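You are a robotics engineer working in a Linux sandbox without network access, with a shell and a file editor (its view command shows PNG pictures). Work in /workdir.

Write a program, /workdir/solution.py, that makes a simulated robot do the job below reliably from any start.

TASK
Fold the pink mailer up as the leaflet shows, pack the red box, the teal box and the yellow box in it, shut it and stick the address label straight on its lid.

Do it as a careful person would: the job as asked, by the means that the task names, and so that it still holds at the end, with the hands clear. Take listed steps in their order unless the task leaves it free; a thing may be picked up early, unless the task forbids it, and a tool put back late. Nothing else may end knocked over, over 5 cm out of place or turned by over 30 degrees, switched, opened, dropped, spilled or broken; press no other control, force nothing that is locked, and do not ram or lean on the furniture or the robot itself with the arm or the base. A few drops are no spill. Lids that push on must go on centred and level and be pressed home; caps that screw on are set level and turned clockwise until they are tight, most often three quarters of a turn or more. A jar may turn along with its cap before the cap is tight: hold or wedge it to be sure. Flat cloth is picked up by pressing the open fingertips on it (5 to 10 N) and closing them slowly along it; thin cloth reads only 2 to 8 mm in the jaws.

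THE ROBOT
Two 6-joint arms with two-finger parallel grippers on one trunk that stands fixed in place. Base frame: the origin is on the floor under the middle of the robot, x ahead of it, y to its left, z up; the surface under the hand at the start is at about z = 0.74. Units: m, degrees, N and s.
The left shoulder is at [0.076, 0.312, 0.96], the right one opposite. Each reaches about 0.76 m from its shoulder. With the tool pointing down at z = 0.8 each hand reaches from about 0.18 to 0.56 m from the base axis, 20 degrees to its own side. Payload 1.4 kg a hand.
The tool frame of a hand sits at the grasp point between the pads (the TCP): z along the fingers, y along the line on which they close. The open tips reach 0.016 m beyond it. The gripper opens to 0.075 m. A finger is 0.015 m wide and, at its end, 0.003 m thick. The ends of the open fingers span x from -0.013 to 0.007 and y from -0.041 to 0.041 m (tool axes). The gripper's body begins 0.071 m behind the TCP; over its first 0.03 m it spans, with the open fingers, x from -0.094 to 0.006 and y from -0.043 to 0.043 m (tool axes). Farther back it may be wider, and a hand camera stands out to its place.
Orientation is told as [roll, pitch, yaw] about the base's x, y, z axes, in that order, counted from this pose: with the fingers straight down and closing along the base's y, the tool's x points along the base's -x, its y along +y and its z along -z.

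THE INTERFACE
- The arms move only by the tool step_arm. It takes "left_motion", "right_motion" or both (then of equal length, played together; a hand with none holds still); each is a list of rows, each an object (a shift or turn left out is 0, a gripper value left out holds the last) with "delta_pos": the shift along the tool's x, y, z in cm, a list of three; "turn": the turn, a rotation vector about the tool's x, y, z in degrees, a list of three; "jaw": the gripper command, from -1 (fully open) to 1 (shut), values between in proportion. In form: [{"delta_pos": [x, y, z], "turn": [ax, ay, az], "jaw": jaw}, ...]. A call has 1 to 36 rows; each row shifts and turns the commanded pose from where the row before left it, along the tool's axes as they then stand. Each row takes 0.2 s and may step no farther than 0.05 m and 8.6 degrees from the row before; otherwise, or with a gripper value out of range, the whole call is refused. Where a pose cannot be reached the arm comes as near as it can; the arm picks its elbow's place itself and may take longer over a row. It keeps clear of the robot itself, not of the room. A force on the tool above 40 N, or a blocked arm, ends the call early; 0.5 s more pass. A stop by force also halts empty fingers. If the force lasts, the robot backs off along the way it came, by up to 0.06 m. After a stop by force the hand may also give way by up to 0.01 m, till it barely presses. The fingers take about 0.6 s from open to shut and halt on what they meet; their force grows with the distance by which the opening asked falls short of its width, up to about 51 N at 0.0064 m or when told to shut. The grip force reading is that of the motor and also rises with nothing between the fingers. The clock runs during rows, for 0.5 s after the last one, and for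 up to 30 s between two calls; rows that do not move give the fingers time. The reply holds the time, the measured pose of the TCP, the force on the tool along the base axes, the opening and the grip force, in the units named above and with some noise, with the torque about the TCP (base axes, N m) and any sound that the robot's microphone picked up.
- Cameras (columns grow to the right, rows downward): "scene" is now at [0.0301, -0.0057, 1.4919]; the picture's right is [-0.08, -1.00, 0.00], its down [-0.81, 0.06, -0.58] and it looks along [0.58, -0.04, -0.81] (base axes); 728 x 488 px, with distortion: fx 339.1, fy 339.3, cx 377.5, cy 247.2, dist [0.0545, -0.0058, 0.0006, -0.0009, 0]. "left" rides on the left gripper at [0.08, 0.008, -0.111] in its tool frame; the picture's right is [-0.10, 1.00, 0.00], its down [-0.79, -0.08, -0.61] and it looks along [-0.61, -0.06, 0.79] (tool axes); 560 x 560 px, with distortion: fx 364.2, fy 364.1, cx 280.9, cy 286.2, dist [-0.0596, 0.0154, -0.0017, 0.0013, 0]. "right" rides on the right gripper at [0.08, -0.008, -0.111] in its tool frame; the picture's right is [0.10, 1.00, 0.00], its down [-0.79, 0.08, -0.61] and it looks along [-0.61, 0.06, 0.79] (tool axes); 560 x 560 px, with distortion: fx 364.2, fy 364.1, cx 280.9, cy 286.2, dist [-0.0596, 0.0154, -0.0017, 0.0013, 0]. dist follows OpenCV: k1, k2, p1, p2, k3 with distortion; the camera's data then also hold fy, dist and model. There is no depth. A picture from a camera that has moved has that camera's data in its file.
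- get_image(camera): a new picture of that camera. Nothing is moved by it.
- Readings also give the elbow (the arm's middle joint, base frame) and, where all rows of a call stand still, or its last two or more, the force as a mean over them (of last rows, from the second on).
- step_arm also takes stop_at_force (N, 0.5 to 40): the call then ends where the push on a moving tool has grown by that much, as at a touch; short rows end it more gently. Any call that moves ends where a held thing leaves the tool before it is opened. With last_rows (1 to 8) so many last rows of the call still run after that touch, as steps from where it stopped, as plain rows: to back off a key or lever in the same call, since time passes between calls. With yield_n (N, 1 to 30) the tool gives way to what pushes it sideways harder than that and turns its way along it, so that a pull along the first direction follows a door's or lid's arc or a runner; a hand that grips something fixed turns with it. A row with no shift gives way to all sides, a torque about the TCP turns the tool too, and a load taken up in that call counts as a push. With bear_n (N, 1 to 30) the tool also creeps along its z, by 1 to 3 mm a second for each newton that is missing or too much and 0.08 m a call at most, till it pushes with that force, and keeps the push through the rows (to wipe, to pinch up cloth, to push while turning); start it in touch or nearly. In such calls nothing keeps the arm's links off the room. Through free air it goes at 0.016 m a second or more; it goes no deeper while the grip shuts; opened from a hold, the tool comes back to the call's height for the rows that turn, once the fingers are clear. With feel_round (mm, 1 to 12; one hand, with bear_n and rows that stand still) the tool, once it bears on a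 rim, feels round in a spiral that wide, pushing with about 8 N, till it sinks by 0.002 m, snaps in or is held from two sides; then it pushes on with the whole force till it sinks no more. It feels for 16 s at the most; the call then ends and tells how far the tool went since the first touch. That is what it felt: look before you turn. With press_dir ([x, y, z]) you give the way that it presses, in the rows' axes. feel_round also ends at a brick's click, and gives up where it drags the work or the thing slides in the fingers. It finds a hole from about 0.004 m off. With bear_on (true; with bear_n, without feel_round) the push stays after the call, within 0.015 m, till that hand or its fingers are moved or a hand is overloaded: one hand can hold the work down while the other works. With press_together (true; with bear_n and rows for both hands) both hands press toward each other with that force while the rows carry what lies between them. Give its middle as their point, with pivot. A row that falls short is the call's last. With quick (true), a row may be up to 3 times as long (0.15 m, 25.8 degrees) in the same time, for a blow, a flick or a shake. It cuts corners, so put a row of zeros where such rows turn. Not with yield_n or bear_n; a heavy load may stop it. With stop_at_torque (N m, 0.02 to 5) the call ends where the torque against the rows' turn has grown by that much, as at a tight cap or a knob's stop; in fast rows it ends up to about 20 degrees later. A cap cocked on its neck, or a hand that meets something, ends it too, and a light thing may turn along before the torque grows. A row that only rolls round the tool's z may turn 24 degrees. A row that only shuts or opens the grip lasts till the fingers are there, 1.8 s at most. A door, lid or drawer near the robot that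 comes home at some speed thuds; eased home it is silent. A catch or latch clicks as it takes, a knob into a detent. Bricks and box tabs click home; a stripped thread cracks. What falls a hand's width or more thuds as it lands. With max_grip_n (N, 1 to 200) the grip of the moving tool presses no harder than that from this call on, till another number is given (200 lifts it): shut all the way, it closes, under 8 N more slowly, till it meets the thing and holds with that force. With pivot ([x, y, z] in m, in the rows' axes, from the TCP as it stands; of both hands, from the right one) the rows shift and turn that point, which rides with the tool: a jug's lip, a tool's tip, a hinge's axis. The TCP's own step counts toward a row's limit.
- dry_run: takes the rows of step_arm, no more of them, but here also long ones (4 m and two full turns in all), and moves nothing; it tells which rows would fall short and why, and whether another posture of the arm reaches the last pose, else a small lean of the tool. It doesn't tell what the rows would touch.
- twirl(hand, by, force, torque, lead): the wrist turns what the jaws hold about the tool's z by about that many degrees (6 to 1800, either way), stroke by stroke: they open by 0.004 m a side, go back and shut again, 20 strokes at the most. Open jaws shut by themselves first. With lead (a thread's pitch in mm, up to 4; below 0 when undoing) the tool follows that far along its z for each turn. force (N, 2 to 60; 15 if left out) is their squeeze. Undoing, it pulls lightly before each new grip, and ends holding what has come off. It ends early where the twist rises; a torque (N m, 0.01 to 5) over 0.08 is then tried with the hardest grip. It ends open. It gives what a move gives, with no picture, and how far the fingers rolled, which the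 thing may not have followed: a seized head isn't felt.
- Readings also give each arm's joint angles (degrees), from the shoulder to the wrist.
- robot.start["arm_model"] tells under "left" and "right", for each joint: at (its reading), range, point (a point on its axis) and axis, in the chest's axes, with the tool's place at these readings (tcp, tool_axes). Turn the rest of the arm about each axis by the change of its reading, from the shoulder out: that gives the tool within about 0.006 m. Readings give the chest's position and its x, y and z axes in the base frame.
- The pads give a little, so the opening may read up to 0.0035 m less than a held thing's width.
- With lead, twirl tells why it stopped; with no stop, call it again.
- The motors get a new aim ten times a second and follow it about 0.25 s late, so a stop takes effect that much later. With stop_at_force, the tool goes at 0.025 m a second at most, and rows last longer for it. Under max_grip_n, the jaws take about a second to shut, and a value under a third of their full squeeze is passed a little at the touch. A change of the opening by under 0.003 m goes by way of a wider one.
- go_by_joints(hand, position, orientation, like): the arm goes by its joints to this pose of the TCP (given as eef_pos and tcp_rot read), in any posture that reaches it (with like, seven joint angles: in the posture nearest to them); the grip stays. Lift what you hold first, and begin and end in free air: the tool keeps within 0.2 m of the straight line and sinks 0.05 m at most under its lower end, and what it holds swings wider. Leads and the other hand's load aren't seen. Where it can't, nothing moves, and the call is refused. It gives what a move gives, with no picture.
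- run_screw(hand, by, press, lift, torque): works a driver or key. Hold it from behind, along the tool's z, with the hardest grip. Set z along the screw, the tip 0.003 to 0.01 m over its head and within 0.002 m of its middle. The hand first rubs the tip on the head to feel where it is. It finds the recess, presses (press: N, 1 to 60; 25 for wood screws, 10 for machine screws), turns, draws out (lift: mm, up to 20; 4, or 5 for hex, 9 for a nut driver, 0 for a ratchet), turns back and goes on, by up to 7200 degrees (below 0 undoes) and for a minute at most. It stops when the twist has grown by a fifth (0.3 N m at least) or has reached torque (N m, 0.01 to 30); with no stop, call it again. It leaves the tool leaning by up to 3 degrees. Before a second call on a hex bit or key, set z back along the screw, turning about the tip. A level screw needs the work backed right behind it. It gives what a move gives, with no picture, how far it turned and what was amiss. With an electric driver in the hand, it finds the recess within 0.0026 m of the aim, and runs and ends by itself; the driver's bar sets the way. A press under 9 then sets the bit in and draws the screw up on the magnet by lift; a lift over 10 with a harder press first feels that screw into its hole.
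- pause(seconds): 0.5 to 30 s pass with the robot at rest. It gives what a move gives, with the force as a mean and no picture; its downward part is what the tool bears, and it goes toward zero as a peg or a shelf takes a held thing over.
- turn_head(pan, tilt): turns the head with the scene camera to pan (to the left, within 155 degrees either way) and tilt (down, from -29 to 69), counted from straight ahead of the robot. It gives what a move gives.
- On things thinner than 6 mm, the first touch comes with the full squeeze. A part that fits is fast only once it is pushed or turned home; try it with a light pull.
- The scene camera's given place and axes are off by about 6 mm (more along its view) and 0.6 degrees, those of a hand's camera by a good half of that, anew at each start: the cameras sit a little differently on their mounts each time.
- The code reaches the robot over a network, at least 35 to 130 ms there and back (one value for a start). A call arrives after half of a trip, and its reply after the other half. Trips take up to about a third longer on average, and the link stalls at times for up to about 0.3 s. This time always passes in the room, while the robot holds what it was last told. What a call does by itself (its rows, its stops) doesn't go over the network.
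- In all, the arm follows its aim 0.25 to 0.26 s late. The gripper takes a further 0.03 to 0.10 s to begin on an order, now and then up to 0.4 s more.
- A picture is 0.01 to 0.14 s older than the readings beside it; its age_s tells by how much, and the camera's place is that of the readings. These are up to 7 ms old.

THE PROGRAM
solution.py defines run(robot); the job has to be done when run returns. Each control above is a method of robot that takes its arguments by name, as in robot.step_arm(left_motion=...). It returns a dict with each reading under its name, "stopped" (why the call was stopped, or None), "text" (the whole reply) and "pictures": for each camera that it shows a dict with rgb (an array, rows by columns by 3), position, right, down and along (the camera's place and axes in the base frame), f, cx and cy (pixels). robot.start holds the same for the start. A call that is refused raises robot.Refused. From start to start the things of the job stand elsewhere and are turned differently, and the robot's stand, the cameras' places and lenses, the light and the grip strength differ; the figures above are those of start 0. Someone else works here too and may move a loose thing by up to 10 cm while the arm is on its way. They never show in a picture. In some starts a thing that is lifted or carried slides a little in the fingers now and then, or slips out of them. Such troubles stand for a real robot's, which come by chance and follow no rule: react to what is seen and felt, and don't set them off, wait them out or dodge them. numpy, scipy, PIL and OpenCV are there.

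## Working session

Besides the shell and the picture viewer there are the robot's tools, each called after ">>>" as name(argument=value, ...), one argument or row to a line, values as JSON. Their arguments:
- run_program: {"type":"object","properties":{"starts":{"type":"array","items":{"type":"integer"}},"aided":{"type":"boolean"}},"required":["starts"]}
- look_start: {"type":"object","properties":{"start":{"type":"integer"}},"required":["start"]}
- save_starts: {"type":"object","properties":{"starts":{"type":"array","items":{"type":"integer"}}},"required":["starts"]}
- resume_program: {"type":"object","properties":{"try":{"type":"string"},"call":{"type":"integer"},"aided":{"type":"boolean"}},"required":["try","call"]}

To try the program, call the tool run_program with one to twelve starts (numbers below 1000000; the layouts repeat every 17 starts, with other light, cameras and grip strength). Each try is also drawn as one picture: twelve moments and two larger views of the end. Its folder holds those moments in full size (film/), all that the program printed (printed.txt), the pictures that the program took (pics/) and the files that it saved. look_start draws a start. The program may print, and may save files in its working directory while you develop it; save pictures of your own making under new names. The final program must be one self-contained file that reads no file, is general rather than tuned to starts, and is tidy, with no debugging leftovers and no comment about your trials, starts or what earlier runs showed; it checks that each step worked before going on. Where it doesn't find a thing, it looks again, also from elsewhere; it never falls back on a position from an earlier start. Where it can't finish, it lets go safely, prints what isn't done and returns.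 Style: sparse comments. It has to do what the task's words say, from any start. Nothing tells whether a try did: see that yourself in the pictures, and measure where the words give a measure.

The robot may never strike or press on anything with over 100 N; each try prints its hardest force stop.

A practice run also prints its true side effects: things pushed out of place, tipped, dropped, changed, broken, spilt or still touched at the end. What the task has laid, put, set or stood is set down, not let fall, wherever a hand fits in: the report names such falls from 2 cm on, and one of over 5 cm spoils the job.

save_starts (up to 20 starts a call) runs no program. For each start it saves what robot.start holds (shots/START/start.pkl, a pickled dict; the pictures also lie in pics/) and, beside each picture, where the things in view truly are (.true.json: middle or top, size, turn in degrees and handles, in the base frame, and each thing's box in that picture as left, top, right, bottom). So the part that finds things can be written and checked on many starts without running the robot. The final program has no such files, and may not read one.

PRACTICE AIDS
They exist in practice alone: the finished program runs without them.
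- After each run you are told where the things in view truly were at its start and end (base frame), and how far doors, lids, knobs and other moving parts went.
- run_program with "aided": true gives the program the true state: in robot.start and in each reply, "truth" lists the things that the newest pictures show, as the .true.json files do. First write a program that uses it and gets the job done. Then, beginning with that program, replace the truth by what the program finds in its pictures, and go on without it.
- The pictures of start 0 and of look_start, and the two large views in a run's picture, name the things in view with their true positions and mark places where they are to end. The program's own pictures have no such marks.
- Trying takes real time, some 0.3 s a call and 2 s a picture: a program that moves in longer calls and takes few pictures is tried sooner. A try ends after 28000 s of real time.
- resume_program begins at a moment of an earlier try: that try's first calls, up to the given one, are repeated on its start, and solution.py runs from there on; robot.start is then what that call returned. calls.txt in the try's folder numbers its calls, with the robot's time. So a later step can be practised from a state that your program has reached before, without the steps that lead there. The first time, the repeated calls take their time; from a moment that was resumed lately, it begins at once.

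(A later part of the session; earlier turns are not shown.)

```bash
cd /workdir; cat > solution.py <<'EOF'
import numpy as np, cv2, pickle
from scipy.spatial.transform import Rotation as Rot
R0=np.diag([-1.,1,-1])
def rpy2R(a): return Rot.from_euler('xyz',a,degrees=True).as_matrix()@R0
def R2rpy(R): return Rot.from_matrix(R@R0).as_euler('xyz',degrees=True)
def run(robot):
    st={'r':robot.start}
    cmd={h:(np.array(robot.start[h+'_eef_pos']),rpy2R(robot.start[h+'_tcp_rot'])) for h in ('left','right')}
    print([k for k in dir(robot) if not k.startswith('_')])
    def move(h,p,rpy,jaw=None):
        p0,Ra=cmd[h]; p=np.array(p,float); Rb=rpy2R(rpy)
        rv=Rot.from_matrix(Ra.T@Rb).as_rotvec()
        n=int(max(1,np.ceil(np.linalg.norm(p-p0)/0.04),np.ceil(np.degrees(np.linalg.norm(rv))/8)))
        rows=[];R=Ra
        for i in range(n):
            row={'delta_pos':list(R.T@(p-p0)/n*100),'turn':list(np.degrees(rv)/n)}
            if jaw is not None: row['jaw']=jaw
            rows.append(row); R=R@Rot.from_rotvec(rv/n).as_matrix()
        r=robot.step_arm(**{h+'_motion':rows})
        cmd[h]=(p,Rb)
        print(h,p,rpy,'->',r[h+'_eef_pos'],r[h+'_tcp_rot'],r[h+'_joint angles'],r[h+'_wrist_force'],r['stopped'],r['clock'],list(r['pictures']))
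        return r
    def pic(c):
        r=robot.get_image(camera=c); return r
    r=move('right',[0.3,-0.45,1.0],[0,0,0]); print(r['text'])
    r=move('left',[0.3,0.45,1.0],[0,0,0])
    r=robot.turn_head(pan=0,tilt=58); print(r['text'],list(r['pictures']))
    r=pic('scene'); print(r['text']); print(r.keys())
    move('right',[0.45,-0.1,1.0],[0,0,0]); pic('right')
    move('right',[0.5,-0.1,0.95],[0,-60,0]); pic('right')
    move('right',[0.62,-0.1,0.9],[0,-60,0]); pic('right')
    move('right',[0.65,-0.18,0.9],[0,-50,0]); pic('right')
    move('right',[0.65,0.0,0.9],[0,-50,10]); pic('right')
    move('right',[0.45,-0.1,1.0],[0,0,0])
    move('right',[0.45,-0.1,0.95],[0,25,0]); pic('right')
    move('right',[0.40,-0.39,0.95],[0,0,0]); pic('right')
    move('right',[0.36,-0.39,0.85],[0,0,0]); pic('right')
    pic('scene')
    move('right',[0.30,-0.39,0.85],[0,-40,0]); pic('right')
    pic('scene')
EOF
```

```text
(no output)
```

>>> run_program(
  starts=[0],
  aided=true,
)

```text
start 0: the program ran to its end; ended at 21 s after 25 calls; force stops 0; side effects: none; picture: runs/003_start0/film.png
truly, at the start (base frame, m): pink mailer middle [0.481, -0.059, 0.741], turned -115.0 degrees; red box middle [0.594, 0.277, 0.759], turned -89.0 degrees; pink mailer inside top [0.485, -0.061, 0.742], turned -115.0 degrees; teal box middle [0.509, 0.276, 0.76], turned -89.0 degrees; yellow box middle [0.424, 0.275, 0.759], turned -89.0 degrees; address label middle [0.445, -0.393, 0.815], turned -78.0 degrees; pink mailer right front ear middle [0.356, -0.125, 0.741], turned to -0.0 degrees (shut 90.0, open 0.0); pink mailer front wall middle [0.403, -0.022, 0.741], turned to 0.0 degrees (shut 90.0, open 0.0); pink mailer right outer wall middle [0.429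, -0.169, 0.741], turned to -0.0 degrees (shut 90.0, open 0.0); pink mailer right wall top middle [0.415, -0.2, 0.741], turned to 0.0 degrees (shut 90.0, open 0.0); pink mailer right inner wall middle [0.401, -0.229, 0.741], turned to 0.0 degrees (shut 90.0, open 0.0); pink mailer right back ear middle [0.51, -0.198, 0.741], turned to 0.0 degrees (shut 90.0, open 0.0); pink mailer left front ear middle [0.452, 0.08, 0.741], turned to -0.0 degrees (shut 90.0, open 0.0); pink mailer back wall middle [0.56, -0.096, 0.741], turned to -0.0 degrees (shut 90.0, open 0.0); pink mailer left outer wall middle [0.533, 0.051, 0.741], turned to -0.0 degrees (shut 90.0, open 0.0); pink mailer left wall top middle [0.548, 0.081, 0.741], turned to 0.0 degrees (shut 90.0, open 0.0)
truly, at the end (base frame, m): pink mailer middle [0.481, -0.059, 0.741], turned -115.0 degrees; red box middle [0.594, 0.277, 0.759], turned -89.0 degrees; pink mailer inside top [0.485, -0.061, 0.742], turned -115.0 degrees; teal box middle [0.509, 0.276, 0.76], turned -89.0 degrees; yellow box middle [0.424, 0.275, 0.759], turned -89.0 degrees; address label middle [0.445, -0.393, 0.815], turned -78.0 degrees; label feeder middle [0.487, -0.383, 0.777], turned -78.0 degrees; pink mailer right inner wall middle [0.401, -0.229, 0.741], turned to 0.0 degrees (shut 90.0, open 0.0); pink mailer right wall top middle [0.415, -0.2, 0.741], turned to 0.0 degrees (shut 90.0, open 0.0); pink mailer right outer wall middle [0.429, -0.169, 0.741], turned to -0.0 degrees (shut 90.0, open 0.0); pink mailer right back ear middle [0.51, -0.198, 0.741], turned to 0.0 degrees (shut 90.0, open 0.0); teal display cloth middle [0.655, -0.585, 0.766], its own corners [[0.653, -0.573, 0.741], [0.733, -0.616, 0.741], [0.669, -0.608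, 0.793], [0.549, -0.526, 0.741]], 19% lying open; pink mailer right front ear middle [0.356, -0.125, 0.741], turned to -0.0 degrees (shut 90.0, open 0.0); pink mailer right lid wing middle [0.593, -0.229, 0.741], turned to 0.0 degrees (shut 90.0, open 0.0); purple gift board middle [0.509, 0.276, 0.745], turned -89.0 degrees; yellow polishing cloth middle [0.64, 0.477, 0.757], its own corners [[0.542, 0.499, 0.741], [0.582, 0.48, 0.742], [0.717, 0.432, 0.741], [0.703, 0.562, 0.741]], 27% lying open
truly, parts that move: pink mailer right front ear turns from 90 (shut) to 0 (open) degrees: -0 at the start, -0 to -0 on the way, -0 at the end; pink mailer front wall turns from 90 (shut) to 0 (open) degrees: 0 at the start, 0 to 0 on the way, 0 at the end; pink mailer right outer wall turns from 90 (shut) to 0 (open) degrees: -0 at the start, -0 to -0 on the way, -0 at the end; pink mailer right wall top turns from 90 (shut) to 0 (open) degrees: 0 at the start, 0 to 0 on the way, 0 at the end; pink mailer right inner wall turns from 90 (shut) to 0 (open) degrees: 0 at the start, 0 to 0 on the way, 0 at the end; pink mailer right back ear turns from 90 (shut) to 0 (open) degrees: 0 at the start, 0 to 0 on the way, 0 at the end; pink mailer left front ear turns from 90 (shut) to 0 (open) degrees: -0 at the start, -0 to -0 on the way, -0 at the end; pink mailer back wall turns from 90 (shut) to 0 (open) degrees: -0 at the start, -0 to -0 on the way, -0 at the end
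 1.  ] [0, 0, 0] -> [0.2953, 0.4489, 0.9967] [0.2, 0.0, 0.2] [-28.0, 9.6, 0.0, 90.3, 79.9, 90.2, -27.8] [-1.6, -0.6, -1.6] None 3.3 []
clock: 4.4
left_eef_pos: [0.2957, 0.449, 0.9967]
left_tcp_rot: [0.3, -0.2, 0.2]
left_wrist_force: [-1.1, -0.7, 0.4]
left_torque: [0.01, -0.03, 0.02]
left_grip_width: 0.0749
left_grasp_force: 0.1
left_joint angles: [-28.0, 9.6, 0.0, 90.3, 79.8, 90.2, -27.8]
left_elbow: [0.1169, 0.3301, 1.2201]
right_eef_pos: [0.3006, -0.4475, 0.9987]
right_tcp_rot: [-0.3, -0.7, -0.3]
right_wrist_force: [-0.4, 0.7, -0.8]
right_torque: [0.02, -0.03, 0.0]
right_grip_width: 0.0749
right_grasp_force: 0.1
right_joint angles: [-27.4, 10.0, 0.0, 89.3, 79.9, 90.0, -27.2]
right_elbow: [0.1188, -0.3301, 1.2201]
chest position: [0.0001, 0.0001, 0.96]
chest axes: [[1.0, 0.0, 0.0], [0.0, 1.0, 0.0], [0.0, 0.0, 1.0]]
head pan, tilt: [-0.1, 57.9] []
taken
dict_keys(['stopped', 'text', 'taken', 'truth', 'pictures'])
right [ 0.45 -0.1   1.  ] [0, 0, 0] -> [0.4109, -0.1887, 0.9963] [0.7, -1.0, 0.3] [15.6, 31.8, 0.0, 59.9, 87.2, 89.6, 15.4] [-3.6, -1.3, -1.7] None 6.6 []
right [ 0.5  -0.1   0.95] [0, -60, 0] -> [0.4631, -0.1881, 0.9448] [1.0, -59.3, -0.8] [21.5, -0.5, 0.0, 131.9, -8.9, 108.1, 11.8] [0.9, 1.1, 0.6] None 8.8 []
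right [ 0.62 -0.1   0.9 ] [0, -60, 0] -> [0.5784, -0.1878, 0.9025] [0.6, -60.1, -0.8] [15.8, 26.0, 0.0, 110.3, -15.4, 103.8, 8.4] [-2.3, 0.0, 0.9] None 10.2 []
right [ 0.65 -0.18  0.9 ] [0, -50, 0] -> [0.6121, -0.266, 0.9039] [0.6, -51.3, -1.2] [4.3, 32.0, 0.0, 93.9, 2.9, 93.7, 3.4] [-0.9, 0.5, -0.1] None 11.4 []
right [0.65 0.   0.9 ] [0, -50, 10] -> [0.613, -0.0891, 0.9083] [0.6, -51.2, 9.9] [22.9, 40.5, 0.0, 78.7, 10.3, 99.5, 8.2] [-0.7, -0.5, -0.5] None 13.1 []
right [ 0.45 -0.1   1.  ] [0, 0, 0] -> [0.4206, -0.185, 0.9917] [-0.4, -1.7, 0.9] [16.3, 34.1, 0.0, 57.1, 87.3, 90.8, 15.3] [-1.0, 0.1, -1.0] None 15.1 []
right [ 0.45 -0.1   0.95] [0, 25, 0] -> [0.4199, -0.1854, 0.9909] [-0.2, -1.4, 0.8] [16.1, 34.0, 0.0, 57.5, 87.2, 90.5, 15.3] [1.1, 0.7, 1.0] None 15.8 []
right [ 0.4  -0.39  0.95] [0, 0, 0] -> [0.3724, -0.4758, 0.9699] [0.4, -25.7, -0.2] [-32.3, 6.9, 0.0, 100.3, 50.9, 76.3, -29.6] [1.1, -0.9, 0.6] None 18.0 []
right [ 0.36 -0.39  0.85] [0, 0, 0] -> [0.3828, -0.4796, 0.8692] [-0.3, -26.8, 0.3] [-32.0, 13.7, 0.0, 116.2, 26.8, 76.3, -29.4] [-1.2, 0.1, 0.9] None 19.2 []
right [ 0.3  -0.39  0.85] [0, -40, 0] -> [0.3302, -0.4796, 0.8365] [-0.6, -66.2, 0.9] [-52.9, 10.3, 0.0, 160.4, -44.3, 42.9, -28.7] [0.0, -1.7, -0.1] None 21.0 []
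```

```bash
cd /workdir; ls -R runs/003_start0; head -c 3000 runs/003_start0/printed.txt; cat runs/003_start0/calls.txt | cut -c1-200
```

```text
runs/003_start0:
calls.txt
film
film.png
pics
printed.txt
solution.py

runs/003_start0/film:
00_0s.png
01_4s.png
02_4s.png
03_10s.png
04_10s.png
05_16s.png
06_16s.png
07_19s.png
08_19s.png
09_21s.png
10_21s.png
11_21s.png

runs/003_start0/pics:
000_left.json
000_left.png
000_right.json
000_right.png
000_scene.json
000_scene.png
004_scene.json
004_scene.png
006_right.json
006_right.png
008_right.json
008_right.png
011_right.json
011_right.png
013_right.json
013_right.png
015_right.json
015_right.png
019_right.json
019_right.png
021_right.json
021_right.png
023_right.json
023_right.png
024_scene.json
024_scene.png
026_right.json
026_right.png
027_scene.json
027_scene.png
['Refused', 'start']
right [ 0.3  -0.45  1.  ] [0, 0, 0] -> [0.3003, -0.4472, 0.9986] [-0.2, -0.6, -0.2] [-27.4, 10.1, 0.0, 89.3, 80.0, 89.9, -27.2] [-1.2, 1.6, -0.7] None 2.4 []
clock: 2.4
left_eef_pos: [0.2505, 0.477, 0.9546]
left_tcp_rot: [0.5, 0.1, 0.2]
left_wrist_force: [0.4, -0.8, 0.3]
left_torque: [0.0, 0.0, 0.0]
left_grip_width: 0.0749
left_grasp_force: 0.1
left_joint angles: [-36.8, 4.9, 0.0, 105.3, 69.7, 90.5, -36.6]
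left_elbow: [0.0939, 0.3249, 1.223]
right_eef_pos: [0.3003, -0.4472, 0.9986]
right_tcp_rot: [-0.2, -0.6, -0.2]
right_wrist_force: [-1.2, 1.6, -0.7]
right_torque: [-0.05, 0.0, -0.07]
right_grip_width: 0.0749
right_grasp_force: 0.0
right_joint angles: [-27.4, 10.1, 0.0, 89.3, 80.0, 89.9, -27.2]
right_elbow: [0.1188, -0.3301, 1.2201]
right joints allow a turn about the tool's z of: [150.0, -90.0]
chest position: [0.0001, 0.0001, 0.96]
chest axes: [[1.0, 0.0, 0.0], [0.0, 1.0, 0.0], [0.0, 0.0, 1.0]]
head pan, tilt: [-4.3, 54.2]
left [0.3  0.45 1.  ] [0, 0, 0] -> [0.2953, 0.4489, 0.9967] [0.2, 0.0, 0.2] [-28.0, 9.6, 0.0, 90.3, 79.9, 90.2, -27.8] [-1.6, -0.6, -1.6] None 3.3 []
clock: 4.4
left_eef_pos: [0.2957, 0.449, 0.9967]
left_tcp_rot: [0.3, -0.2, 0.2]
left_wrist_force: [-1.1, -0.7, 0.4]
left_torque: [0.01, -0.03, 0.02]
left_grip_width: 0.0749
left_grasp_force: 0.1
left_joint angles: [-28.0, 9.6, 0.0, 90.3, 79.8, 90.2, -27.8]
left_elbow: [0.1169, 0.3301, 1.2201]
right_eef_pos: [0.3006, -0.4475, 0.9987]
right_tcp_rot: [-0.3, -0.7, -0.3]
right_wrist_force: [-0.4, 0.7, -0.8]
right_torque: [0.02, -0.03, 0.0]
right_grip_width: 0.0749
right_grasp_force: 0.1
right_joint angles: [-27.4, 10.0, 0.0, 89.3, 79.9, 90.0, -27.2]
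right_elbow: [0.1188, -0.3301, 1.2201]
chest position: [0.0001, 0.0001, 0.96]
chest axes: [[1.0, 0.0, 0.0], [0.0, 1.0, 0.0], [0.0, 0.0, 1.0]]
head pan, tilt: [-0.1, 57.9] []
taken
dict_keys(['stopped', 'text', 'taken', 'truth', 'pictures'])
right [ 0.45 -0.1   1.  ] [0, 0, 0] -> [0.4109, -0.1887, 0.9963] [0.7, -1.0, 0.3] [15.6, 31.8, 0.0, 59.9, 87.2, 89.6, 15.4] [-3.6, -1.3, -1.7] None 6.6 []
right [ 0.5  -0.1   0.95] [0, -60, 0] -> [0.4631, -0.1881, 0.9448] [1.0, -59.3, -0.8] [21.5, -0.5, 0.0, 131.9, -8.9, 108.1, 11.8] [0.9, 1.1, 0.6] None 8.8 []
right [ 0.62 -0.1   0.9 ] [0, -60, 0] -> [0.5784, -0.1878, 0.9025] [0.6, -60.1, -0.8] [15.8, 26.0, 0.0, 110.3, -15.4, 103.8, 8.4] [-2.3, 0.0, 0.9] None 10.2 []
right [ 0.65 -0.18  0.9 ] [0, -50, 0] -> [0.6121, -0.266, 0.9039] [0.6, -51.3, -1.2] [4.3, 32.0, 0.0, 93.9, 2.9, 93.7, 3.4] [-0.9, 0.5, -0.1] None 11.4 []
right [0.65 0.   0.9 ] [0, -50, 10] -> [0.613, -0.0891, 0.9083] [0.6, -51.2, 9.9] [22.9, 40.5, 0.0, 78.7, 10.3, 99.5, 8.2] [-0.7, -0.5, -0.5] None 13.1 []
right [ 0.45 -0.1   1.  ] [0, 0, 0] -> [0.4206, -0.185, 0.9917] [-0.4, -1.7, 0.9] [16.3, 34.1, 0.0, 57.1, 87.3, 90.8, 15.3] [-1.0, 0.1, -1.0] None 15.1 []
right [ 0.45 -0.1   0.95] [0, 25, 0] -> [0.4199, -0.1854, 0.9909] [-0.2, -1.4, 0.8] [16.1, 34.0, 0.0, 57.5, 87.2, 90.5, 15.3] [1.1, 0.7, 1.0] None 15.8 []
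right1 2.4 s step_arm
2 3.3 s step_arm
3 4.4 s turn_head
4 4.4 s get_image
5 6.6 s step_arm
6 6.6 s get_image
7 8.8 s step_arm
8 8.8 s get_image
9 10.2 s step_arm
10 10.2 s get_image
11 11.4 s step_arm
12 11.4 s get_image
13 13.1 s step_arm
14 13.1 s get_image
15 15.1 s step_arm
16 15.8 s step_arm
17 15.9 s get_image
18 18.0 s step_arm
19 18.1 s get_image
20 19.2 s step_arm
21 19.3 s get_image
22 19.3 s get_image
23 21.0 s step_arm
24 21.0 s get_image
25 21.1 s get_image
```

View /workdir/runs/003_start0/film.png

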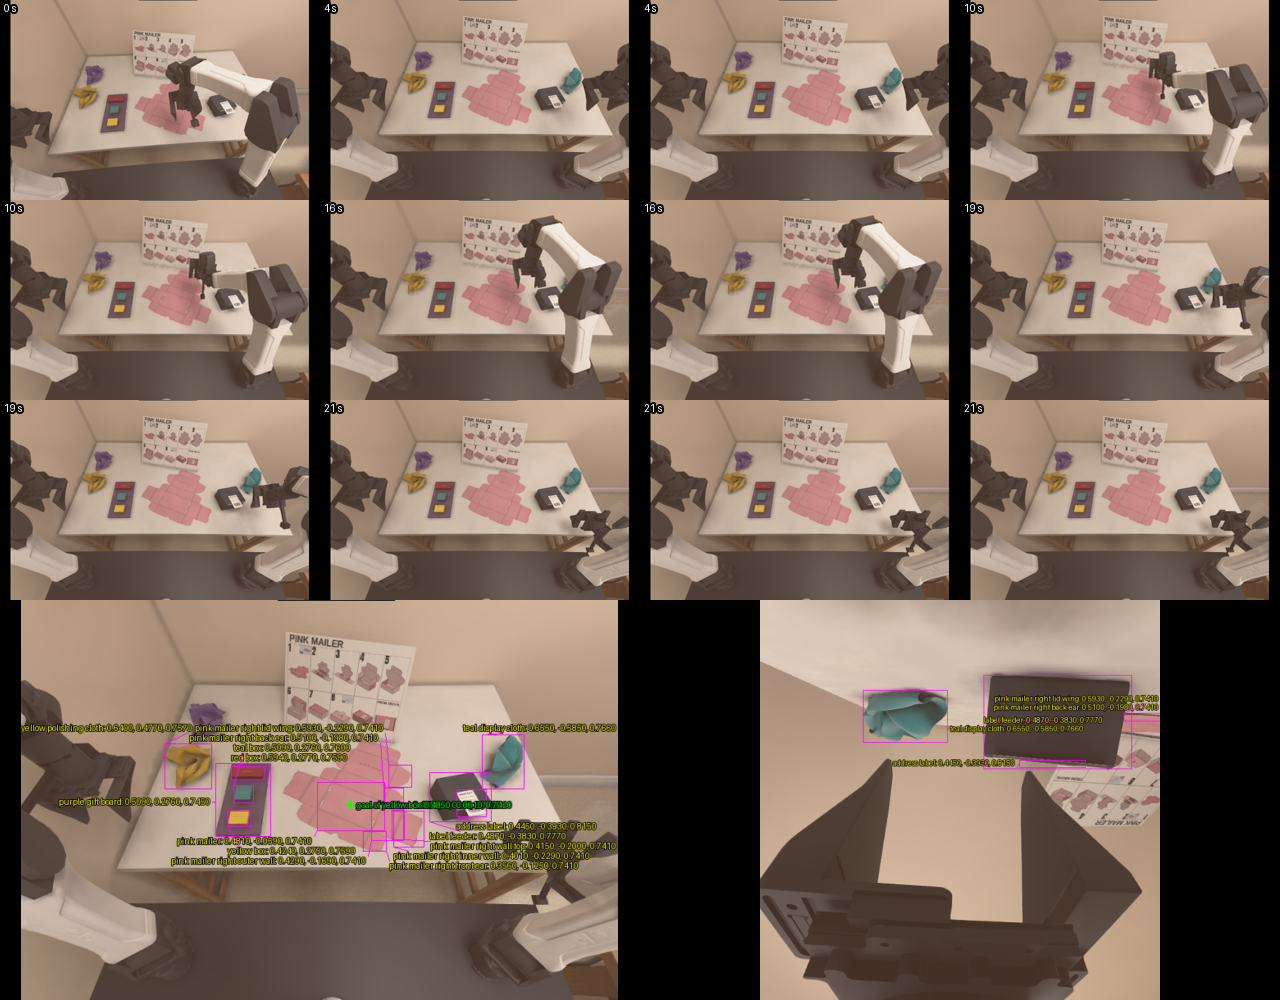

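```bash
cd /workdir; python3 -c "
import cv2, numpy as np
d='runs/003_start0/pics/'
ims=[cv2.rotate(cv2.imread(d+f'{n}_right.png'),cv2.ROTATE_180) for n in ['006','008','011','013','015','019','021','023','026']]
cv2.imwrite('tmp/a.png',np.vstack([np.hstack(ims[0:3]),np.hstack(ims[3:6]),np.hstack(ims[6:9])]))
im=cv2.imread(d+'004_scene.png'); cv2.imwrite('tmp/b.png',cv2.resize(im,None,fx=2,fy=2,interpolation=cv2.INTER_CUBIC))
"
```

```text
(no output)
```

View /workdir/tmp/a.png

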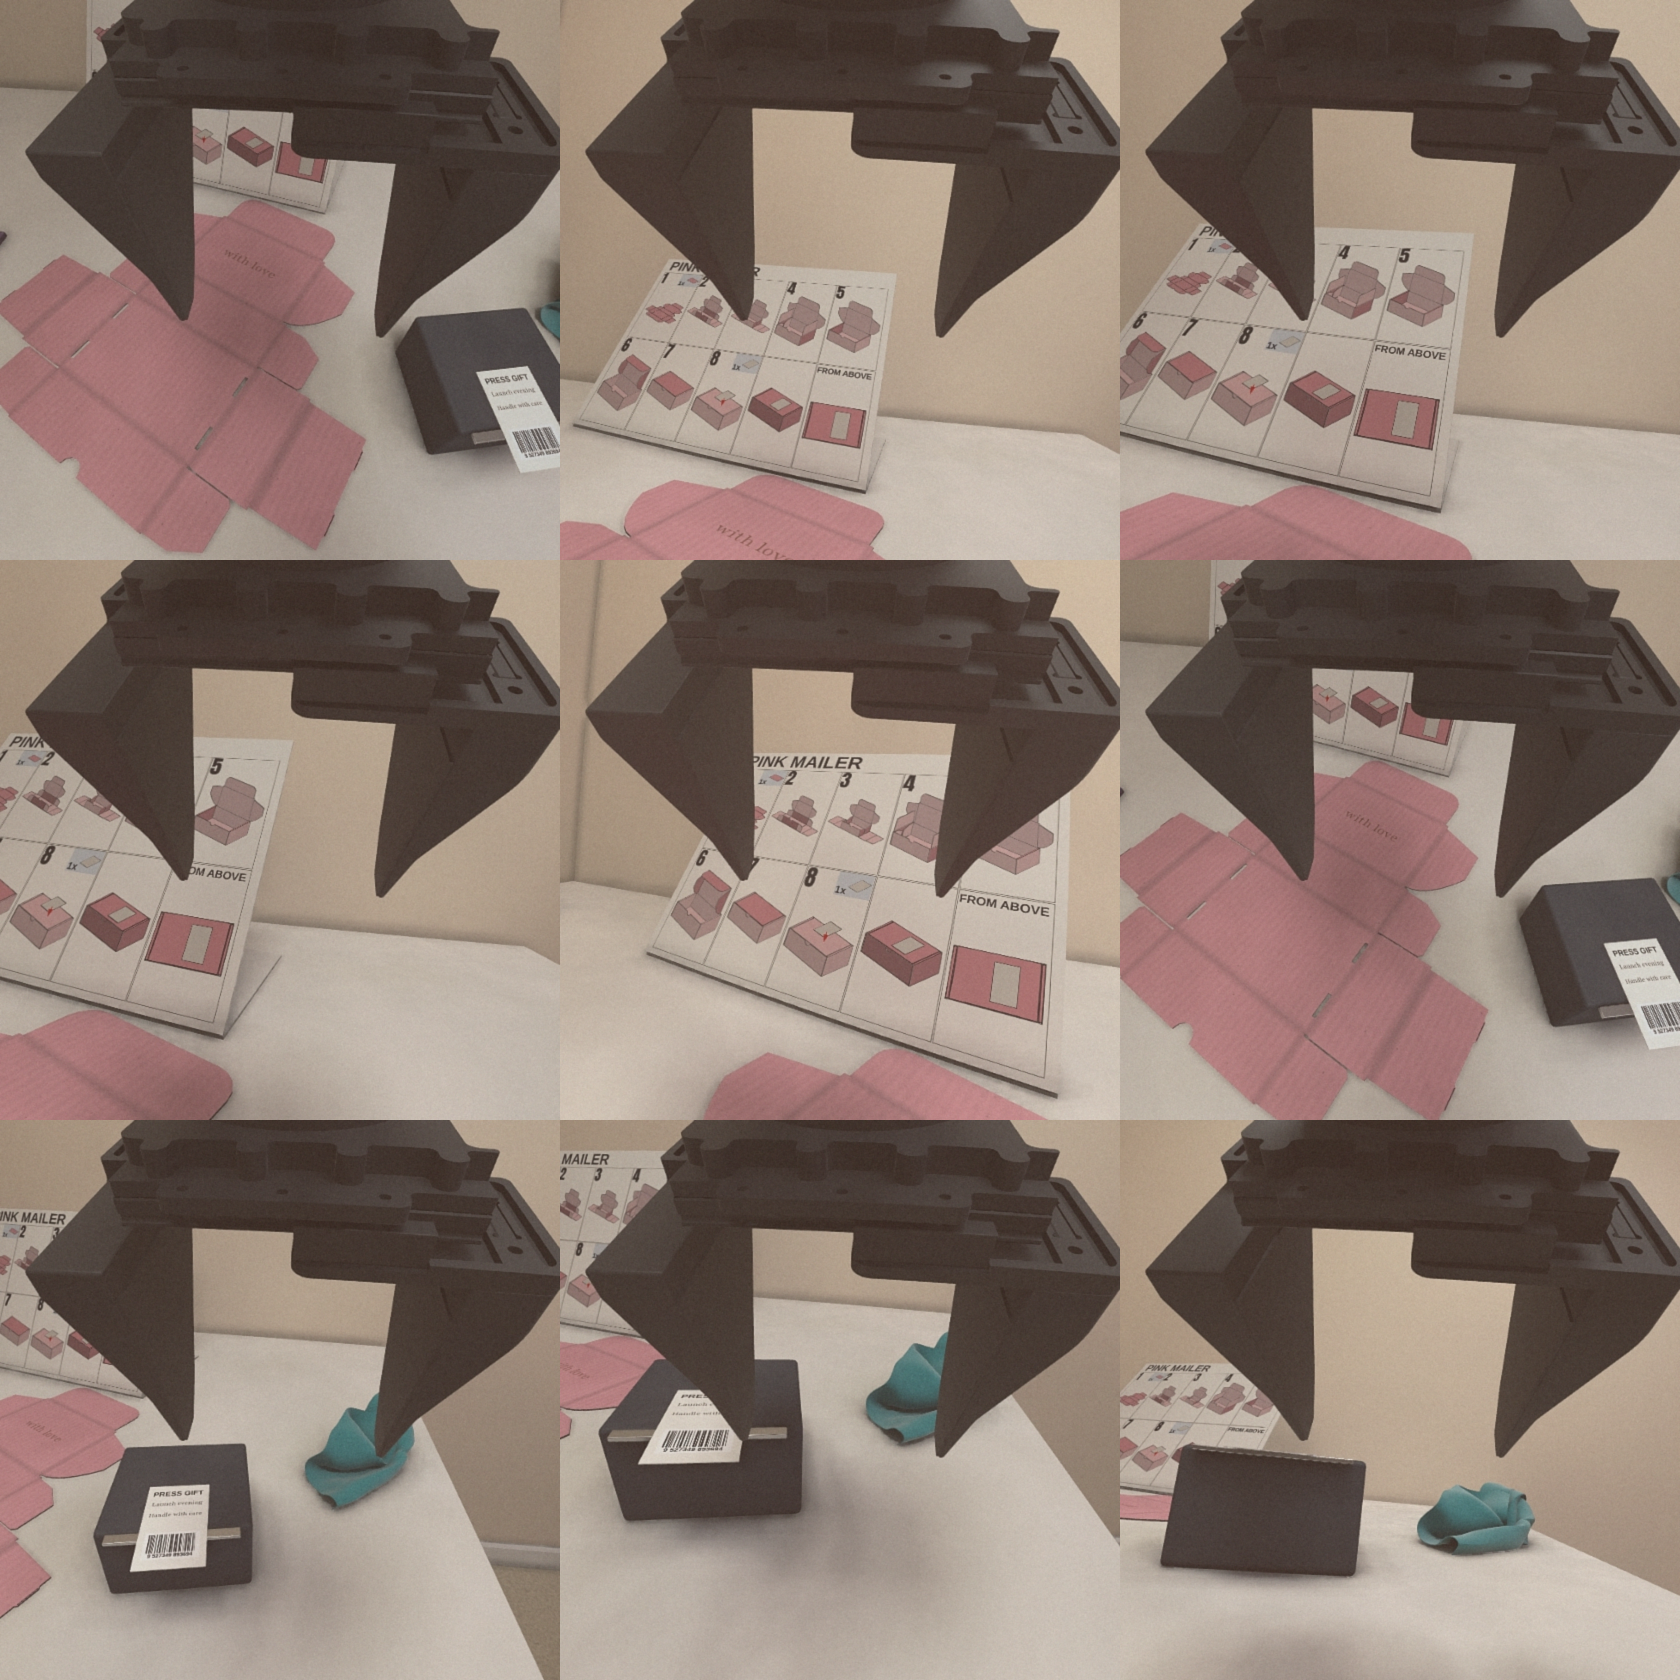

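```bash
cd /workdir; cat > kin.py <<'EOF'
import numpy as np, pickle
from scipy.spatial.transform import Rotation as Rot
R0=np.diag([-1.,1,-1])
def rpy2R(a): return Rot.from_euler('xyz',a,degrees=True).as_matrix()@R0
def R2rpy(R): return Rot.from_matrix(R@R0).as_euler('xyz',degrees=True)
def rod(a,t):
    K=np.array([[0,-a[2],a[1]],[a[2],0,-a[0]],[-a[1],a[0],0]]); return np.eye(3)+np.sin(t)*K+(1-np.cos(t))*K@K
class Arm:
    def __init__(s,m):
        idx=[0,1,3,4,5,6]
        s.at=np.array(m['at'])[idx]; s.rng=np.array(m['range'])[idx]
        s.pt=np.array(m['point'])[idx]+[0,0,0.96]; s.ax=np.array(m['axis'])[idx]; s.ax/=np.linalg.norm(s.ax,axis=1)[:,None]
        s.tcp=np.array(m['tcp'])+[0,0,0.96]; s.R=np.array(m['tool_axes']).T
    def fk(s,q,full=False):
        R=np.eye(3);t=np.zeros(3);P=[];A=[]
        for i in range(6):
            P.append(R@s.pt[i]+t);A.append(R@s.ax[i])
            r=rod(s.ax[i],np.radians(q[i]-s.at[i]))
            t=R@(s.pt[i]-r@s.pt[i])+t;R=R@r
        if full: return R@s.tcp+t,R@s.R,np.array(P),np.array(A)
        return R@s.tcp+t,R@s.R
if __name__=='__main__':
    np.set_printoptions(precision=4,suppress=True)
    for k in (0,1,5):
      st=pickle.load(open(f'shots/{k}/start.pkl','rb'))
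      for h in ('left','right'):
        a=Arm(st['arm_model'][h])
        p,R,P,A=a.fk([0,0,90,90,90,0],True)
        print(h,p,R2rpy(R));print(np.hstack([P,A]))
EOF
python3 kin.py
```

```text
left [0.281  0.3    1.0437] [0.0011 0.0021 0.0056]
[[ 0.06    0.3     0.9191  0.      0.     -1.    ]
 [ 0.08    0.3     0.96   -0.0001  1.      0.    ]
 [ 0.08    0.3     1.224  -0.0001  1.      0.    ]
 [ 0.325   0.3     1.284  -0.0001  1.      0.    ]
 [ 0.3645  0.3001  1.2099  1.      0.0001 -0.0001]
 [ 0.325   0.3001  1.1747  0.0001 -0.      1.    ]]
right [ 0.281  -0.3     1.0437] [ 0.0059 -0.0011 -0.0043]
[[ 0.06   -0.3     0.9191  0.      0.      1.    ]
 [ 0.08   -0.3     0.96    0.0001  1.      0.    ]
 [ 0.08   -0.3     1.224   0.0001  1.     -0.    ]
 [ 0.325  -0.3     1.284   0.0001  1.     -0.    ]
 [ 0.3645 -0.3     1.21   -1.      0.     -0.    ]
 [ 0.325  -0.3001  1.1747  0.      0.0001 -1.    ]]
left [0.281  0.2999 1.0437] [-0.0032 -0.0032 -0.0012]
[[ 0.06    0.3     0.9191  0.      0.     -1.    ]
 [ 0.08    0.3     0.96    0.      1.      0.    ]
 [ 0.08    0.2999  1.224   0.      1.     -0.    ]
 [ 0.325   0.3     1.284   0.      1.      0.    ]
 [ 0.3645  0.3001  1.21    1.      0.0001  0.0001]
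 [ 0.3249  0.3     1.1747 -0.0001  0.      1.    ]]
right [ 0.281  -0.3     1.0437] [ 0.0006 -0.001   0.0016]
[[ 0.06   -0.3     0.9191  0.      0.      1.    ]
 [ 0.08   -0.3     0.96    0.0001  1.      0.    ]
 [ 0.08   -0.3     1.224   0.0001  1.     -0.    ]
 [ 0.325  -0.3     1.284   0.0001  1.     -0.    ]
 [ 0.3645 -0.3001  1.21   -1.      0.0001 -0.0001]
 [ 0.325  -0.3     1.1746  0.      0.     -1.    ]]
left [0.281  0.3001 1.0437] [0.0042 0.0056 0.0012]
[[ 0.06    0.3     0.9191  0.      0.     -1.    ]
 [ 0.08    0.3     0.96   -0.      1.      0.    ]
 [ 0.08    0.3     1.224  -0.      1.     -0.    ]
 [ 0.325   0.3     1.284  -0.      1.      0.    ]
 [ 0.3646  0.3     1.21    1.     -0.     -0.0001]
 [ 0.325   0.3     1.1747  0.0001 -0.      1.    ]]
right [ 0.281  -0.3     1.0437] [ 0.0026 -0.0029  0.0028]
[[ 0.06   -0.3     0.9191  0.      0.      1.    ]
 [ 0.08   -0.2999  0.96   -0.0001  1.      0.    ]
 [ 0.08   -0.3     1.224  -0.0001  1.     -0.    ]
 [ 0.325  -0.3     1.284  -0.0001  1.     -0.    ]
 [ 0.3644 -0.3     1.21   -1.     -0.0001 -0.    ]
 [ 0.325  -0.2999  1.1747  0.      0.     -1.    ]]
```

```bash
cd /workdir; cat > lib0.py <<'EOF'
import numpy as np, cv2, pickle
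from scipy.spatial.transform import Rotation as Rot
np.set_printoptions(precision=4,suppress=True,linewidth=200)
R0=np.diag([-1.,1,-1])
def rpy2R(a): return Rot.from_euler('xyz',a,degrees=True).as_matrix()@R0
def R2rpy(R): return Rot.from_matrix(R@R0).as_euler('xyz',degrees=True)
def ik(h,p,R):
    b=np.array([0.06,0.3 if h=='left' else -0.3,0.96]); W=p-R@np.array([0.044,0,0.1662])-b
    a=np.arctan2(W[1],W[0]); u=np.array([np.cos(a),np.sin(a),0]); n=np.array([-np.sin(a),np.cos(a),0])
    z=R[:,2]; side=np.arcsin(np.clip(z@n,-1,1)); ph=np.arctan2(-z[2],z@u)
    a5=np.sin(ph)*u+np.cos(ph)*np.array([0,0,1.])
    r=W@u-0.02-0.0741*np.cos(ph); hh=W[2]+0.0741*np.sin(ph)
    L1,L2=0.264,np.hypot(0.245,0.06); d=np.hypot(r,hh)
    c=(L1*L1+d*d-L2*L2)/(2*L1*d)
    if abs(c)>1: return None
    q2=np.pi/2-np.arctan2(hh,r)-np.arccos(c)
    e=np.array([r-L1*np.sin(q2),hh-L1*np.cos(q2)])
    fp=np.arctan2(0.06,0.245)-np.arctan2(e[1],e[0])
    q3=np.pi/2+fp-q2; q4=ph-fp
    y0=np.cross(z,-a5); roll=np.arctan2(R[:,0]@y0,R[:,0]@-a5)
    s=1 if h=='right' else -1
    return np.degrees([s*a,q2,q3,q4,np.pi/2-s*side,s*roll])
LO=np.array([-148,-88,2,-88,2,-118.]);HI=np.array([173,118,175,88,178,118.])
def margin(h,p,R):
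    q=ik(h,np.array(p,float),R)
    return -99 if q is None else min((q-LO).min(),(HI-q).min())
EOF
cat > t.py <<'EOF'
from lib0 import *
import kin
st=pickle.load(open('shots/0/start.pkl','rb'))
for h in ('left','right'):
    a=kin.Arm(st['arm_model'][h])
    for q in ([10,20,100,40,70,30],[-30,40,80,-20,120,-80]):
        p,R=a.fk(q); print(ik(h,p,R))
for z in (0.75,0.8,0.85,0.9,0.95,1.0):
    print(z,[(pit,round(max([r for r in np.arange(0.1,0.9,0.01) if margin('right',[0.06+r,-0.3,z],rpy2R([0,pit,0]))>2]+[0]),2),round(min([r for r in np.arange(0.1,0.9,0.01) if margin('right',[0.06+r,-0.3,z],rpy2R([0,pit,0]))>2]+[9]),2)) for pit in (30,15,0,-15,-30,-45,-60,-75,-90)])
EOF
python3 t.py | sed 's/np.float64//g'
```

```text
[10.0027 20.0049 99.9822 40.0144 70.0033 30.0086]
[-30.0127  39.9865  80.0306 -20.0136 119.995  -80.0017]
[10.0085 20.0076 99.9915 39.9955 69.9997 30.0119]
[-30.0212  40.0045  79.9981 -20.008  119.9773 -80.005 ]
0.75 [(30, (0.35), (0.1)), (15, (0.42), (0.1)), (0, (0.49), (0.1)), (-15, (0.55), (0.13)), (-30, (0.61), (0.2)), (-45, (0.67), (0.26)), (-60, (0.71), (0.34)), (-75, (0.74), (0.48)), (-90, (0.74), (0.6))]
0.8 [(30, (0.33), (0.1)), (15, (0.41), (0.1)), (0, (0.48), (0.1)), (-15, (0.54), (0.1)), (-30, (0.61), (0.17)), (-45, (0.67), (0.25)), (-60, (0.72), (0.3)), (-75, (0.75), (0.43)), (-90, (0.76), (0.58))]
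0.85 [(30, (0.3), (0.1)), (15, (0.39), (0.1)), (0, (0.47), (0.1)), (-15, (0.53), (0.1)), (-30, (0.6), (0.1)), (-45, (0.66), (0.19)), (-60, (0.72), (0.29)), (-75, (0.75), (0.35)), (-90, (0.77), (0.54))]
0.9 [(30, (0.25), (0.1)), (15, (0.35), (0.1)), (0, (0.44), (0.1)), (-15, (0.52), (0.1)), (-30, (0.58), (0.1)), (-45, (0.65), (0.12)), (-60, (0.71), (0.19)), (-75, (0.75), (0.33)), (-90, (0.77), (0.48))]
0.95 [(30, (0.11), (0.1)), (15, (0.28), (0.1)), (0, (0.41), (0.1)), (-15, (0.49), (0.1)), (-30, (0.56), (0.1)), (-45, (0.63), (0.1)), (-60, (0.7), (0.16)), (-75, (0.74), (0.22)), (-90, (0.77), (0.35))]
1.0 [(30, 0, 9), (15, 0, 9), (0, (0.33), (0.11)), (-15, (0.46), (0.1)), (-30, (0.54), (0.1)), (-45, (0.61), (0.1)), (-60, (0.68), (0.13)), (-75, (0.73), (0.2)), (-90, (0.76), (0.31))]
```

```bash
cd /workdir; cat >> lib0.py <<'EOF'
def camK(c): return np.array([[c['f'],0,c['cx']],[0,c.get('fy',c['f']),c['cy']],[0,0,1.]]),np.array(c['dist'],float)
def camR(c): return np.array([c['right'],c['down'],c['along']],float).T
def rays(c,uv):
    K,D=camK(c); n=cv2.undistortPoints(np.array(uv,float).reshape(-1,1,2),K,D).reshape(-1,2)
    return np.c_[n,np.ones(len(n))]@camR(c).T
def onz(c,uv,z):
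    d=rays(c,uv); o=np.array(c['position']); return o+d*((z-o[2])/d[:,2])[:,None]
def proj(c,P):
    K,D=camK(c); X=(np.array(P,float).reshape(-1,3)-c['position'])@camR(c)
    x,y=X[:,0]/X[:,2],X[:,1]/X[:,2]; r=x*x+y*y; k=1+D[0]*r+D[1]*r*r+D[4]*r**3
    return np.c_[K[0,0]*(x*k+2*D[2]*x*y+D[3]*(r+2*x*x))+K[0,2],K[1,1]*(y*k+D[2]*(r+2*y*y)+2*D[3]*x*y)+K[1,2]]
def loadpic(path):
    import json
    c=json.load(open(path+'.json')); c['rgb']=cv2.imread(path+'.png')[:,:,::-1].copy(); c['position']=np.array(c['position']); return c
EOF
python3 -c "
from lib0 import *
c=loadpic('runs/003_start0/pics/000_scene')
print(onz(c,[[301,186],[385,190]],0.745))
c=loadpic('runs/003_start0/pics/008_right')
print(onz(c,[[559-15,559-426],[559-306,559-490]],0.745))
"
cat > body.py <<'EOF'
def run(robot):
    cmd={h:(np.array(robot.start[h+'_eef_pos']),rpy2R(robot.start[h+'_tcp_rot'])) for h in ('left','right')}
    def move(h,p,rpy,jaw=None,**kw):
        p0,Ra=cmd[h]; p=np.array(p,float); Rb=rpy2R(rpy)
        rv=Rot.from_matrix(Ra.T@Rb).as_rotvec()
        n=int(max(1,np.ceil(np.linalg.norm(p-p0)/0.04),np.ceil(np.degrees(np.linalg.norm(rv))/8)))
        rows=[];R=Ra
        for i in range(n):
            row={'delta_pos':list(R.T@(p-p0)/n*100),'turn':list(np.degrees(rv)/n)}
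            if jaw is not None: row['jaw']=jaw
            rows.append(row); R=R@Rot.from_rotvec(rv/n).as_matrix()
        r=robot.step_arm(**{h+'_motion':rows},**kw)
        cmd[h]=(p,Rb)
        print(h,p,rpy,round(margin(h,p,Rb)),'->',np.round((np.array(r[h+'_eef_pos'])-p)*1000,1),r[h+'_tcp_rot'],r[h+'_wrist_force'],r['stopped'],r['clock'])
        return r
    def pic(c):
        r=robot.get_image(camera=c); return r
    move('right',[0.3,-0.45,1.0],[0,0,0])
    print(robot.dry_run(right_motion=[{'delta_pos':[0,0,0]}]))
    print(robot.dry_run(right_motion=[{'delta_pos':[-30,0,0]}]))
    move('left',[0.3,0.45,1.0],[0,0,0])
    for i in range(3): move('left',[0.3,0.45,1.0],[0,0,0])
    for i in range(3):
        move('left',[0.35,0.4,0.95],[0,0,0])
        move('left',[0.3,0.45,1.0],[0,0,0])
    for i in range(12): move('left',[0.3+0.001*(i+1),0.45,1.0],[0,0,0])
    for i in range(12): move('left',[0.312,0.45,1.0-0.001*(i+1)],[0,0,0])
    robot.turn_head(pan=0,tilt=58)
    r=pic('scene')
    move('right',[0.5,-0.1,1.0],[0,-40,0])
    for y,yaw in ((-0.15,-10),(-0.07,-5),(0.01,0),(0.09,5)):
        move('right',[0.73,y,1.03],[0,-60,yaw]); pic('right')
    move('right',[0.6,-0.1,1.0],[0,-50,0])
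    for y,yaw in ((-0.15,-10),(-0.07,-5),(0.01,0),(0.09,5)):
        move('right',[0.71,y,0.92],[0,-50,yaw]); pic('right')
    move('right',[0.5,-0.1,0.95],[0,-30,0])
EOF
cat lib0.py body.py > solution.py
```

```text
[[ 0.8183  0.1729  0.745 ]
 [ 0.7821 -0.0857  0.745 ]]
[[ 0.8454  0.2009  0.745 ]
 [ 0.7497 -0.2205  0.745 ]]
```

>>> run_program(
  starts=[0],
  aided=true,
)

```text
start 0: the program ran to its end; ended at 47 s after 58 calls; force stops 0; side effects: none; picture: runs/004_start0/film.png
truly, at the start (base frame, m): pink mailer middle [0.481, -0.059, 0.741], turned -115.0 degrees; red box middle [0.594, 0.277, 0.759], turned -89.0 degrees; pink mailer inside top [0.485, -0.061, 0.742], turned -115.0 degrees; teal box middle [0.509, 0.276, 0.76], turned -89.0 degrees; yellow box middle [0.424, 0.275, 0.759], turned -89.0 degrees; address label middle [0.445, -0.393, 0.815], turned -78.0 degrees; pink mailer right front ear middle [0.356, -0.125, 0.741], turned to -0.0 degrees (shut 90.0, open 0.0); pink mailer front wall middle [0.403, -0.022, 0.741], turned to 0.0 degrees (shut 90.0, open 0.0); pink mailer right outer wall middle [0.429, -0.169, 0.741], turned to -0.0 degrees (shut 90.0, open 0.0); pink mailer right wall top middle [0.415, -0.2, 0.741], turned to 0.0 degrees (shut 90.0, open 0.0); pink mailer right inner wall middle [0.401, -0.229, 0.741], turned to 0.0 degrees (shut 90.0, open 0.0); pink mailer right back ear middle [0.51, -0.198, 0.741], turned to 0.0 degrees (shut 90.0, open 0.0); pink mailer left front ear middle [0.452, 0.08, 0.741], turned to -0.0 degrees (shut 90.0, open 0.0); pink mailer back wall middle [0.56, -0.096, 0.741], turned to -0.0 degrees (shut 90.0, open 0.0); pink mailer left outer wall middle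 [0.533, 0.051, 0.741], turned to -0.0 degrees (shut 90.0, open 0.0); pink mailer left wall top middle [0.548, 0.081, 0.741], turned to 0.0 degrees (shut 90.0, open 0.0)
truly, at the end (base frame, m): pink mailer middle [0.481, -0.059, 0.741], turned -115.0 degrees; red box middle [0.594, 0.277, 0.759], turned -89.0 degrees; pink mailer inside top [0.485, -0.061, 0.742], turned -115.0 degrees; teal box middle [0.509, 0.276, 0.76], turned -89.0 degrees; yellow box middle [0.424, 0.275, 0.759], turned -89.0 degrees; address label middle [0.445, -0.393, 0.815], turned -78.0 degrees; pink mailer right inner wall middle [0.401, -0.229, 0.741], turned to 0.0 degrees (shut 90.0, open 0.0); pink mailer right wall top middle [0.415, -0.2, 0.741], turned to 0.0 degrees (shut 90.0, open 0.0); label feeder middle [0.487, -0.383, 0.777], turned -78.0 degrees; pink mailer right outer wall middle [0.429, -0.169, 0.741], turned to -0.0 degrees (shut 90.0, open 0.0); pink mailer right back ear middle [0.51, -0.198, 0.741], turned to 0.0 degrees (shut 90.0, open 0.0); pink mailer right front ear middle [0.356, -0.125, 0.741], turned to -0.0 degrees (shut 90.0, open 0.0); pink mailer right lid wing middle [0.593, -0.229, 0.741], turned to 0.0 degrees (shut 90.0, open 0.0); pink mailer back wall middle [0.56, -0.096, 0.741], turned to -0.0 degrees (shut 90.0, open 0.0); pink mailer front wall middle [0.403, -0.022, 0.741], turned to 0.0 degrees (shut 90.0, open 0.0); pink mailer lid middle [0.637, -0.133, 0.741], turned to -0.0 degrees (shut 90.0, open 0.0)
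truly, parts that move: pink mailer right front ear turns from 90 (shut) to 0 (open) degrees: -0 at the start, -0 to -0 on the way, -0 at the end; pink mailer front wall turns from 90 (shut) to 0 (open) degrees: 0 at the start, 0 to 0 on the way, 0 at the end; pink mailer right outer wall turns from 90 (shut) to 0 (open) degrees: -0 at the start, -0 to -0 on the way, -0 at the end; pink mailer right wall top turns from 90 (shut) to 0 (open) degrees: 0 at the start, 0 to 0 on the way, 0 at the end; pink mailer right inner wall turns from 90 (shut) to 0 (open) degrees: 0 at the start, 0 to 0 on the way, 0 at the end; pink mailer right back ear turns from 90 (shut) to 0 (open) degrees: 0 at the start, 0 to 0 on the way, 0 at the end; pink mailer left front ear turns from 90 (shut) to 0 (open) degrees: -0 at the start, -0 to -0 on the way, -0 at the end; pink mailer back wall turns from 90 (shut) to 0 (open) degrees: -0 at the start, -0 to -0 on the way, -0 at the end
.3, -0.2, 0.0] [-2.0, -0.3, -2.0] None 21.4
left [0.312 0.45  0.999] [0, 0, 0] 7 -> [0.  2.5 1.2] [0.4, -0.4, 0.0] [-1.0, 0.5, 0.0] None 22.2
left [0.312 0.45  0.998] [0, 0, 0] 7 -> [-0.3  2.5  2.4] [0.4, -0.4, 0.0] [-0.5, 0.4, 0.1] None 22.9
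left [0.312 0.45  0.997] [0, 0, 0] 7 -> [-0.1  2.5  3.3] [0.4, -0.4, -0.1] [-0.9, -0.2, -0.3] None 23.7
left [0.312 0.45  0.996] [0, 0, 0] 7 -> [-0.1  2.5  4.2] [0.4, -0.4, -0.1] [-0.7, -0.3, 0.5] None 24.4
left [0.312 0.45  0.995] [0, 0, 0] 8 -> [-0.4  2.4  4.5] [0.3, -0.3, -0.1] [1.1, 1.5, 0.7] None 25.2
left [0.312 0.45  0.994] [0, 0, 0] 8 -> [-0.6  2.8  4.3] [0.3, -0.3, 0.0] [0.2, 0.2, 1.0] None 25.9
left [0.312 0.45  0.993] [0, 0, 0] 8 -> [-0.2  2.3  5.1] [0.3, -0.3, 0.0] [-0.2, -0.1, 1.1] None 26.6
left [0.312 0.45  0.992] [0, 0, 0] 8 -> [-0.9  1.9  4.9] [0.2, -0.1, 0.0] [0.1, 0.5, 0.3] None 27.4
left [0.312 0.45  0.991] [0, 0, 0] 9 -> [-0.5  1.8  4.7] [0.2, -0.1, 0.0] [0.3, 0.4, 1.5] None 28.1
left [0.312 0.45  0.99 ] [0, 0, 0] 9 -> [-1.3  1.7  3.7] [0.1, 0.0, 0.0] [0.3, 0.4, 1.4] None 28.9
left [0.312 0.45  0.989] [0, 0, 0] 9 -> [-0.8  1.7  3.6] [0.2, 0.0, -0.1] [1.1, 1.0, 0.5] None 29.6
left [0.312 0.45  0.988] [0, 0, 0] 9 -> [-1.4  1.2  2.3] [0.1, 0.1, -0.1] [0.0, 0.4, 0.7] None 30.4
right [ 0.5 -0.1  1. ] [0, -40, 0] 45 -> [-2.9 -3.8  0.4] [-0.1, -39.4, 0.1] [-2.4, -1.8, -1.8] None 34.3
right [ 0.73 -0.15  1.03] [0, -60, -10] -99 -> [-53.7  16.2  -2.2] [1.3, -55.9, -8.2] [-3.1, -1.3, -0.2] None 36.0
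right [ 0.73 -0.07  1.03] [0, -60, -5] -99 -> [-54.8 -60.2  -1. ] [1.0, -56.1, -7.9] [-1.2, 0.0, -0.8] None 36.8
right [0.73 0.01 1.03] [0, -60, 0] -99 -> [ -56.8 -131.4   -0.8] [1.0, -56.2, -7.1] [0.7, -0.1, -0.3] None 37.6
right [0.73 0.09 1.03] [0, -60, 5] -99 -> [ -57.8 -208.    -2. ] [0.8, -56.2, -6.7] [-0.3, -1.5, 0.1] None 38.4
right [ 0.6 -0.1  1. ] [0, -50, 0] 55 -> [ -92.6 -177.9   -1.4] [-1.2, -45.1, -10.4] [2.1, 0.4, 0.2] None 40.4
right [ 0.71 -0.15  0.92] [0, -50, -10] -99 -> [-113.2 -196.8   -3.8] [-2.0, -45.3, -18.7] [-3.1, 0.2, -0.5] None 41.7
right [ 0.71 -0.07  0.92] [0, -50, -5] -99 -> [ -96.5 -200.2    0.2] [-0.6, -46.0, -15.2] [-2.4, -0.1, -0.7] None 42.7
right [0.71 0.01 0.92] [0, -50, 0] -99 -> [ -79.5 -202.2    0.3] [-0.1, -46.2, -10.5] [-3.2, -1.4, 0.2] None 43.7
right [0.71 0.09 0.92] [0, -50, 5] -99 -> [ -64.3 -202.7    2.4] [0.7, -46.2, -6.1] [-3.5, -2.5, -1.0] None 44.7
right [ 0.5  -0.1   0.95] [0, -30, 0] 40 -> [ -87.  -158.3   12.1] [-0.6, -26.1, -10.9] [1.8, 0.3, 0.2] None 46.9
```

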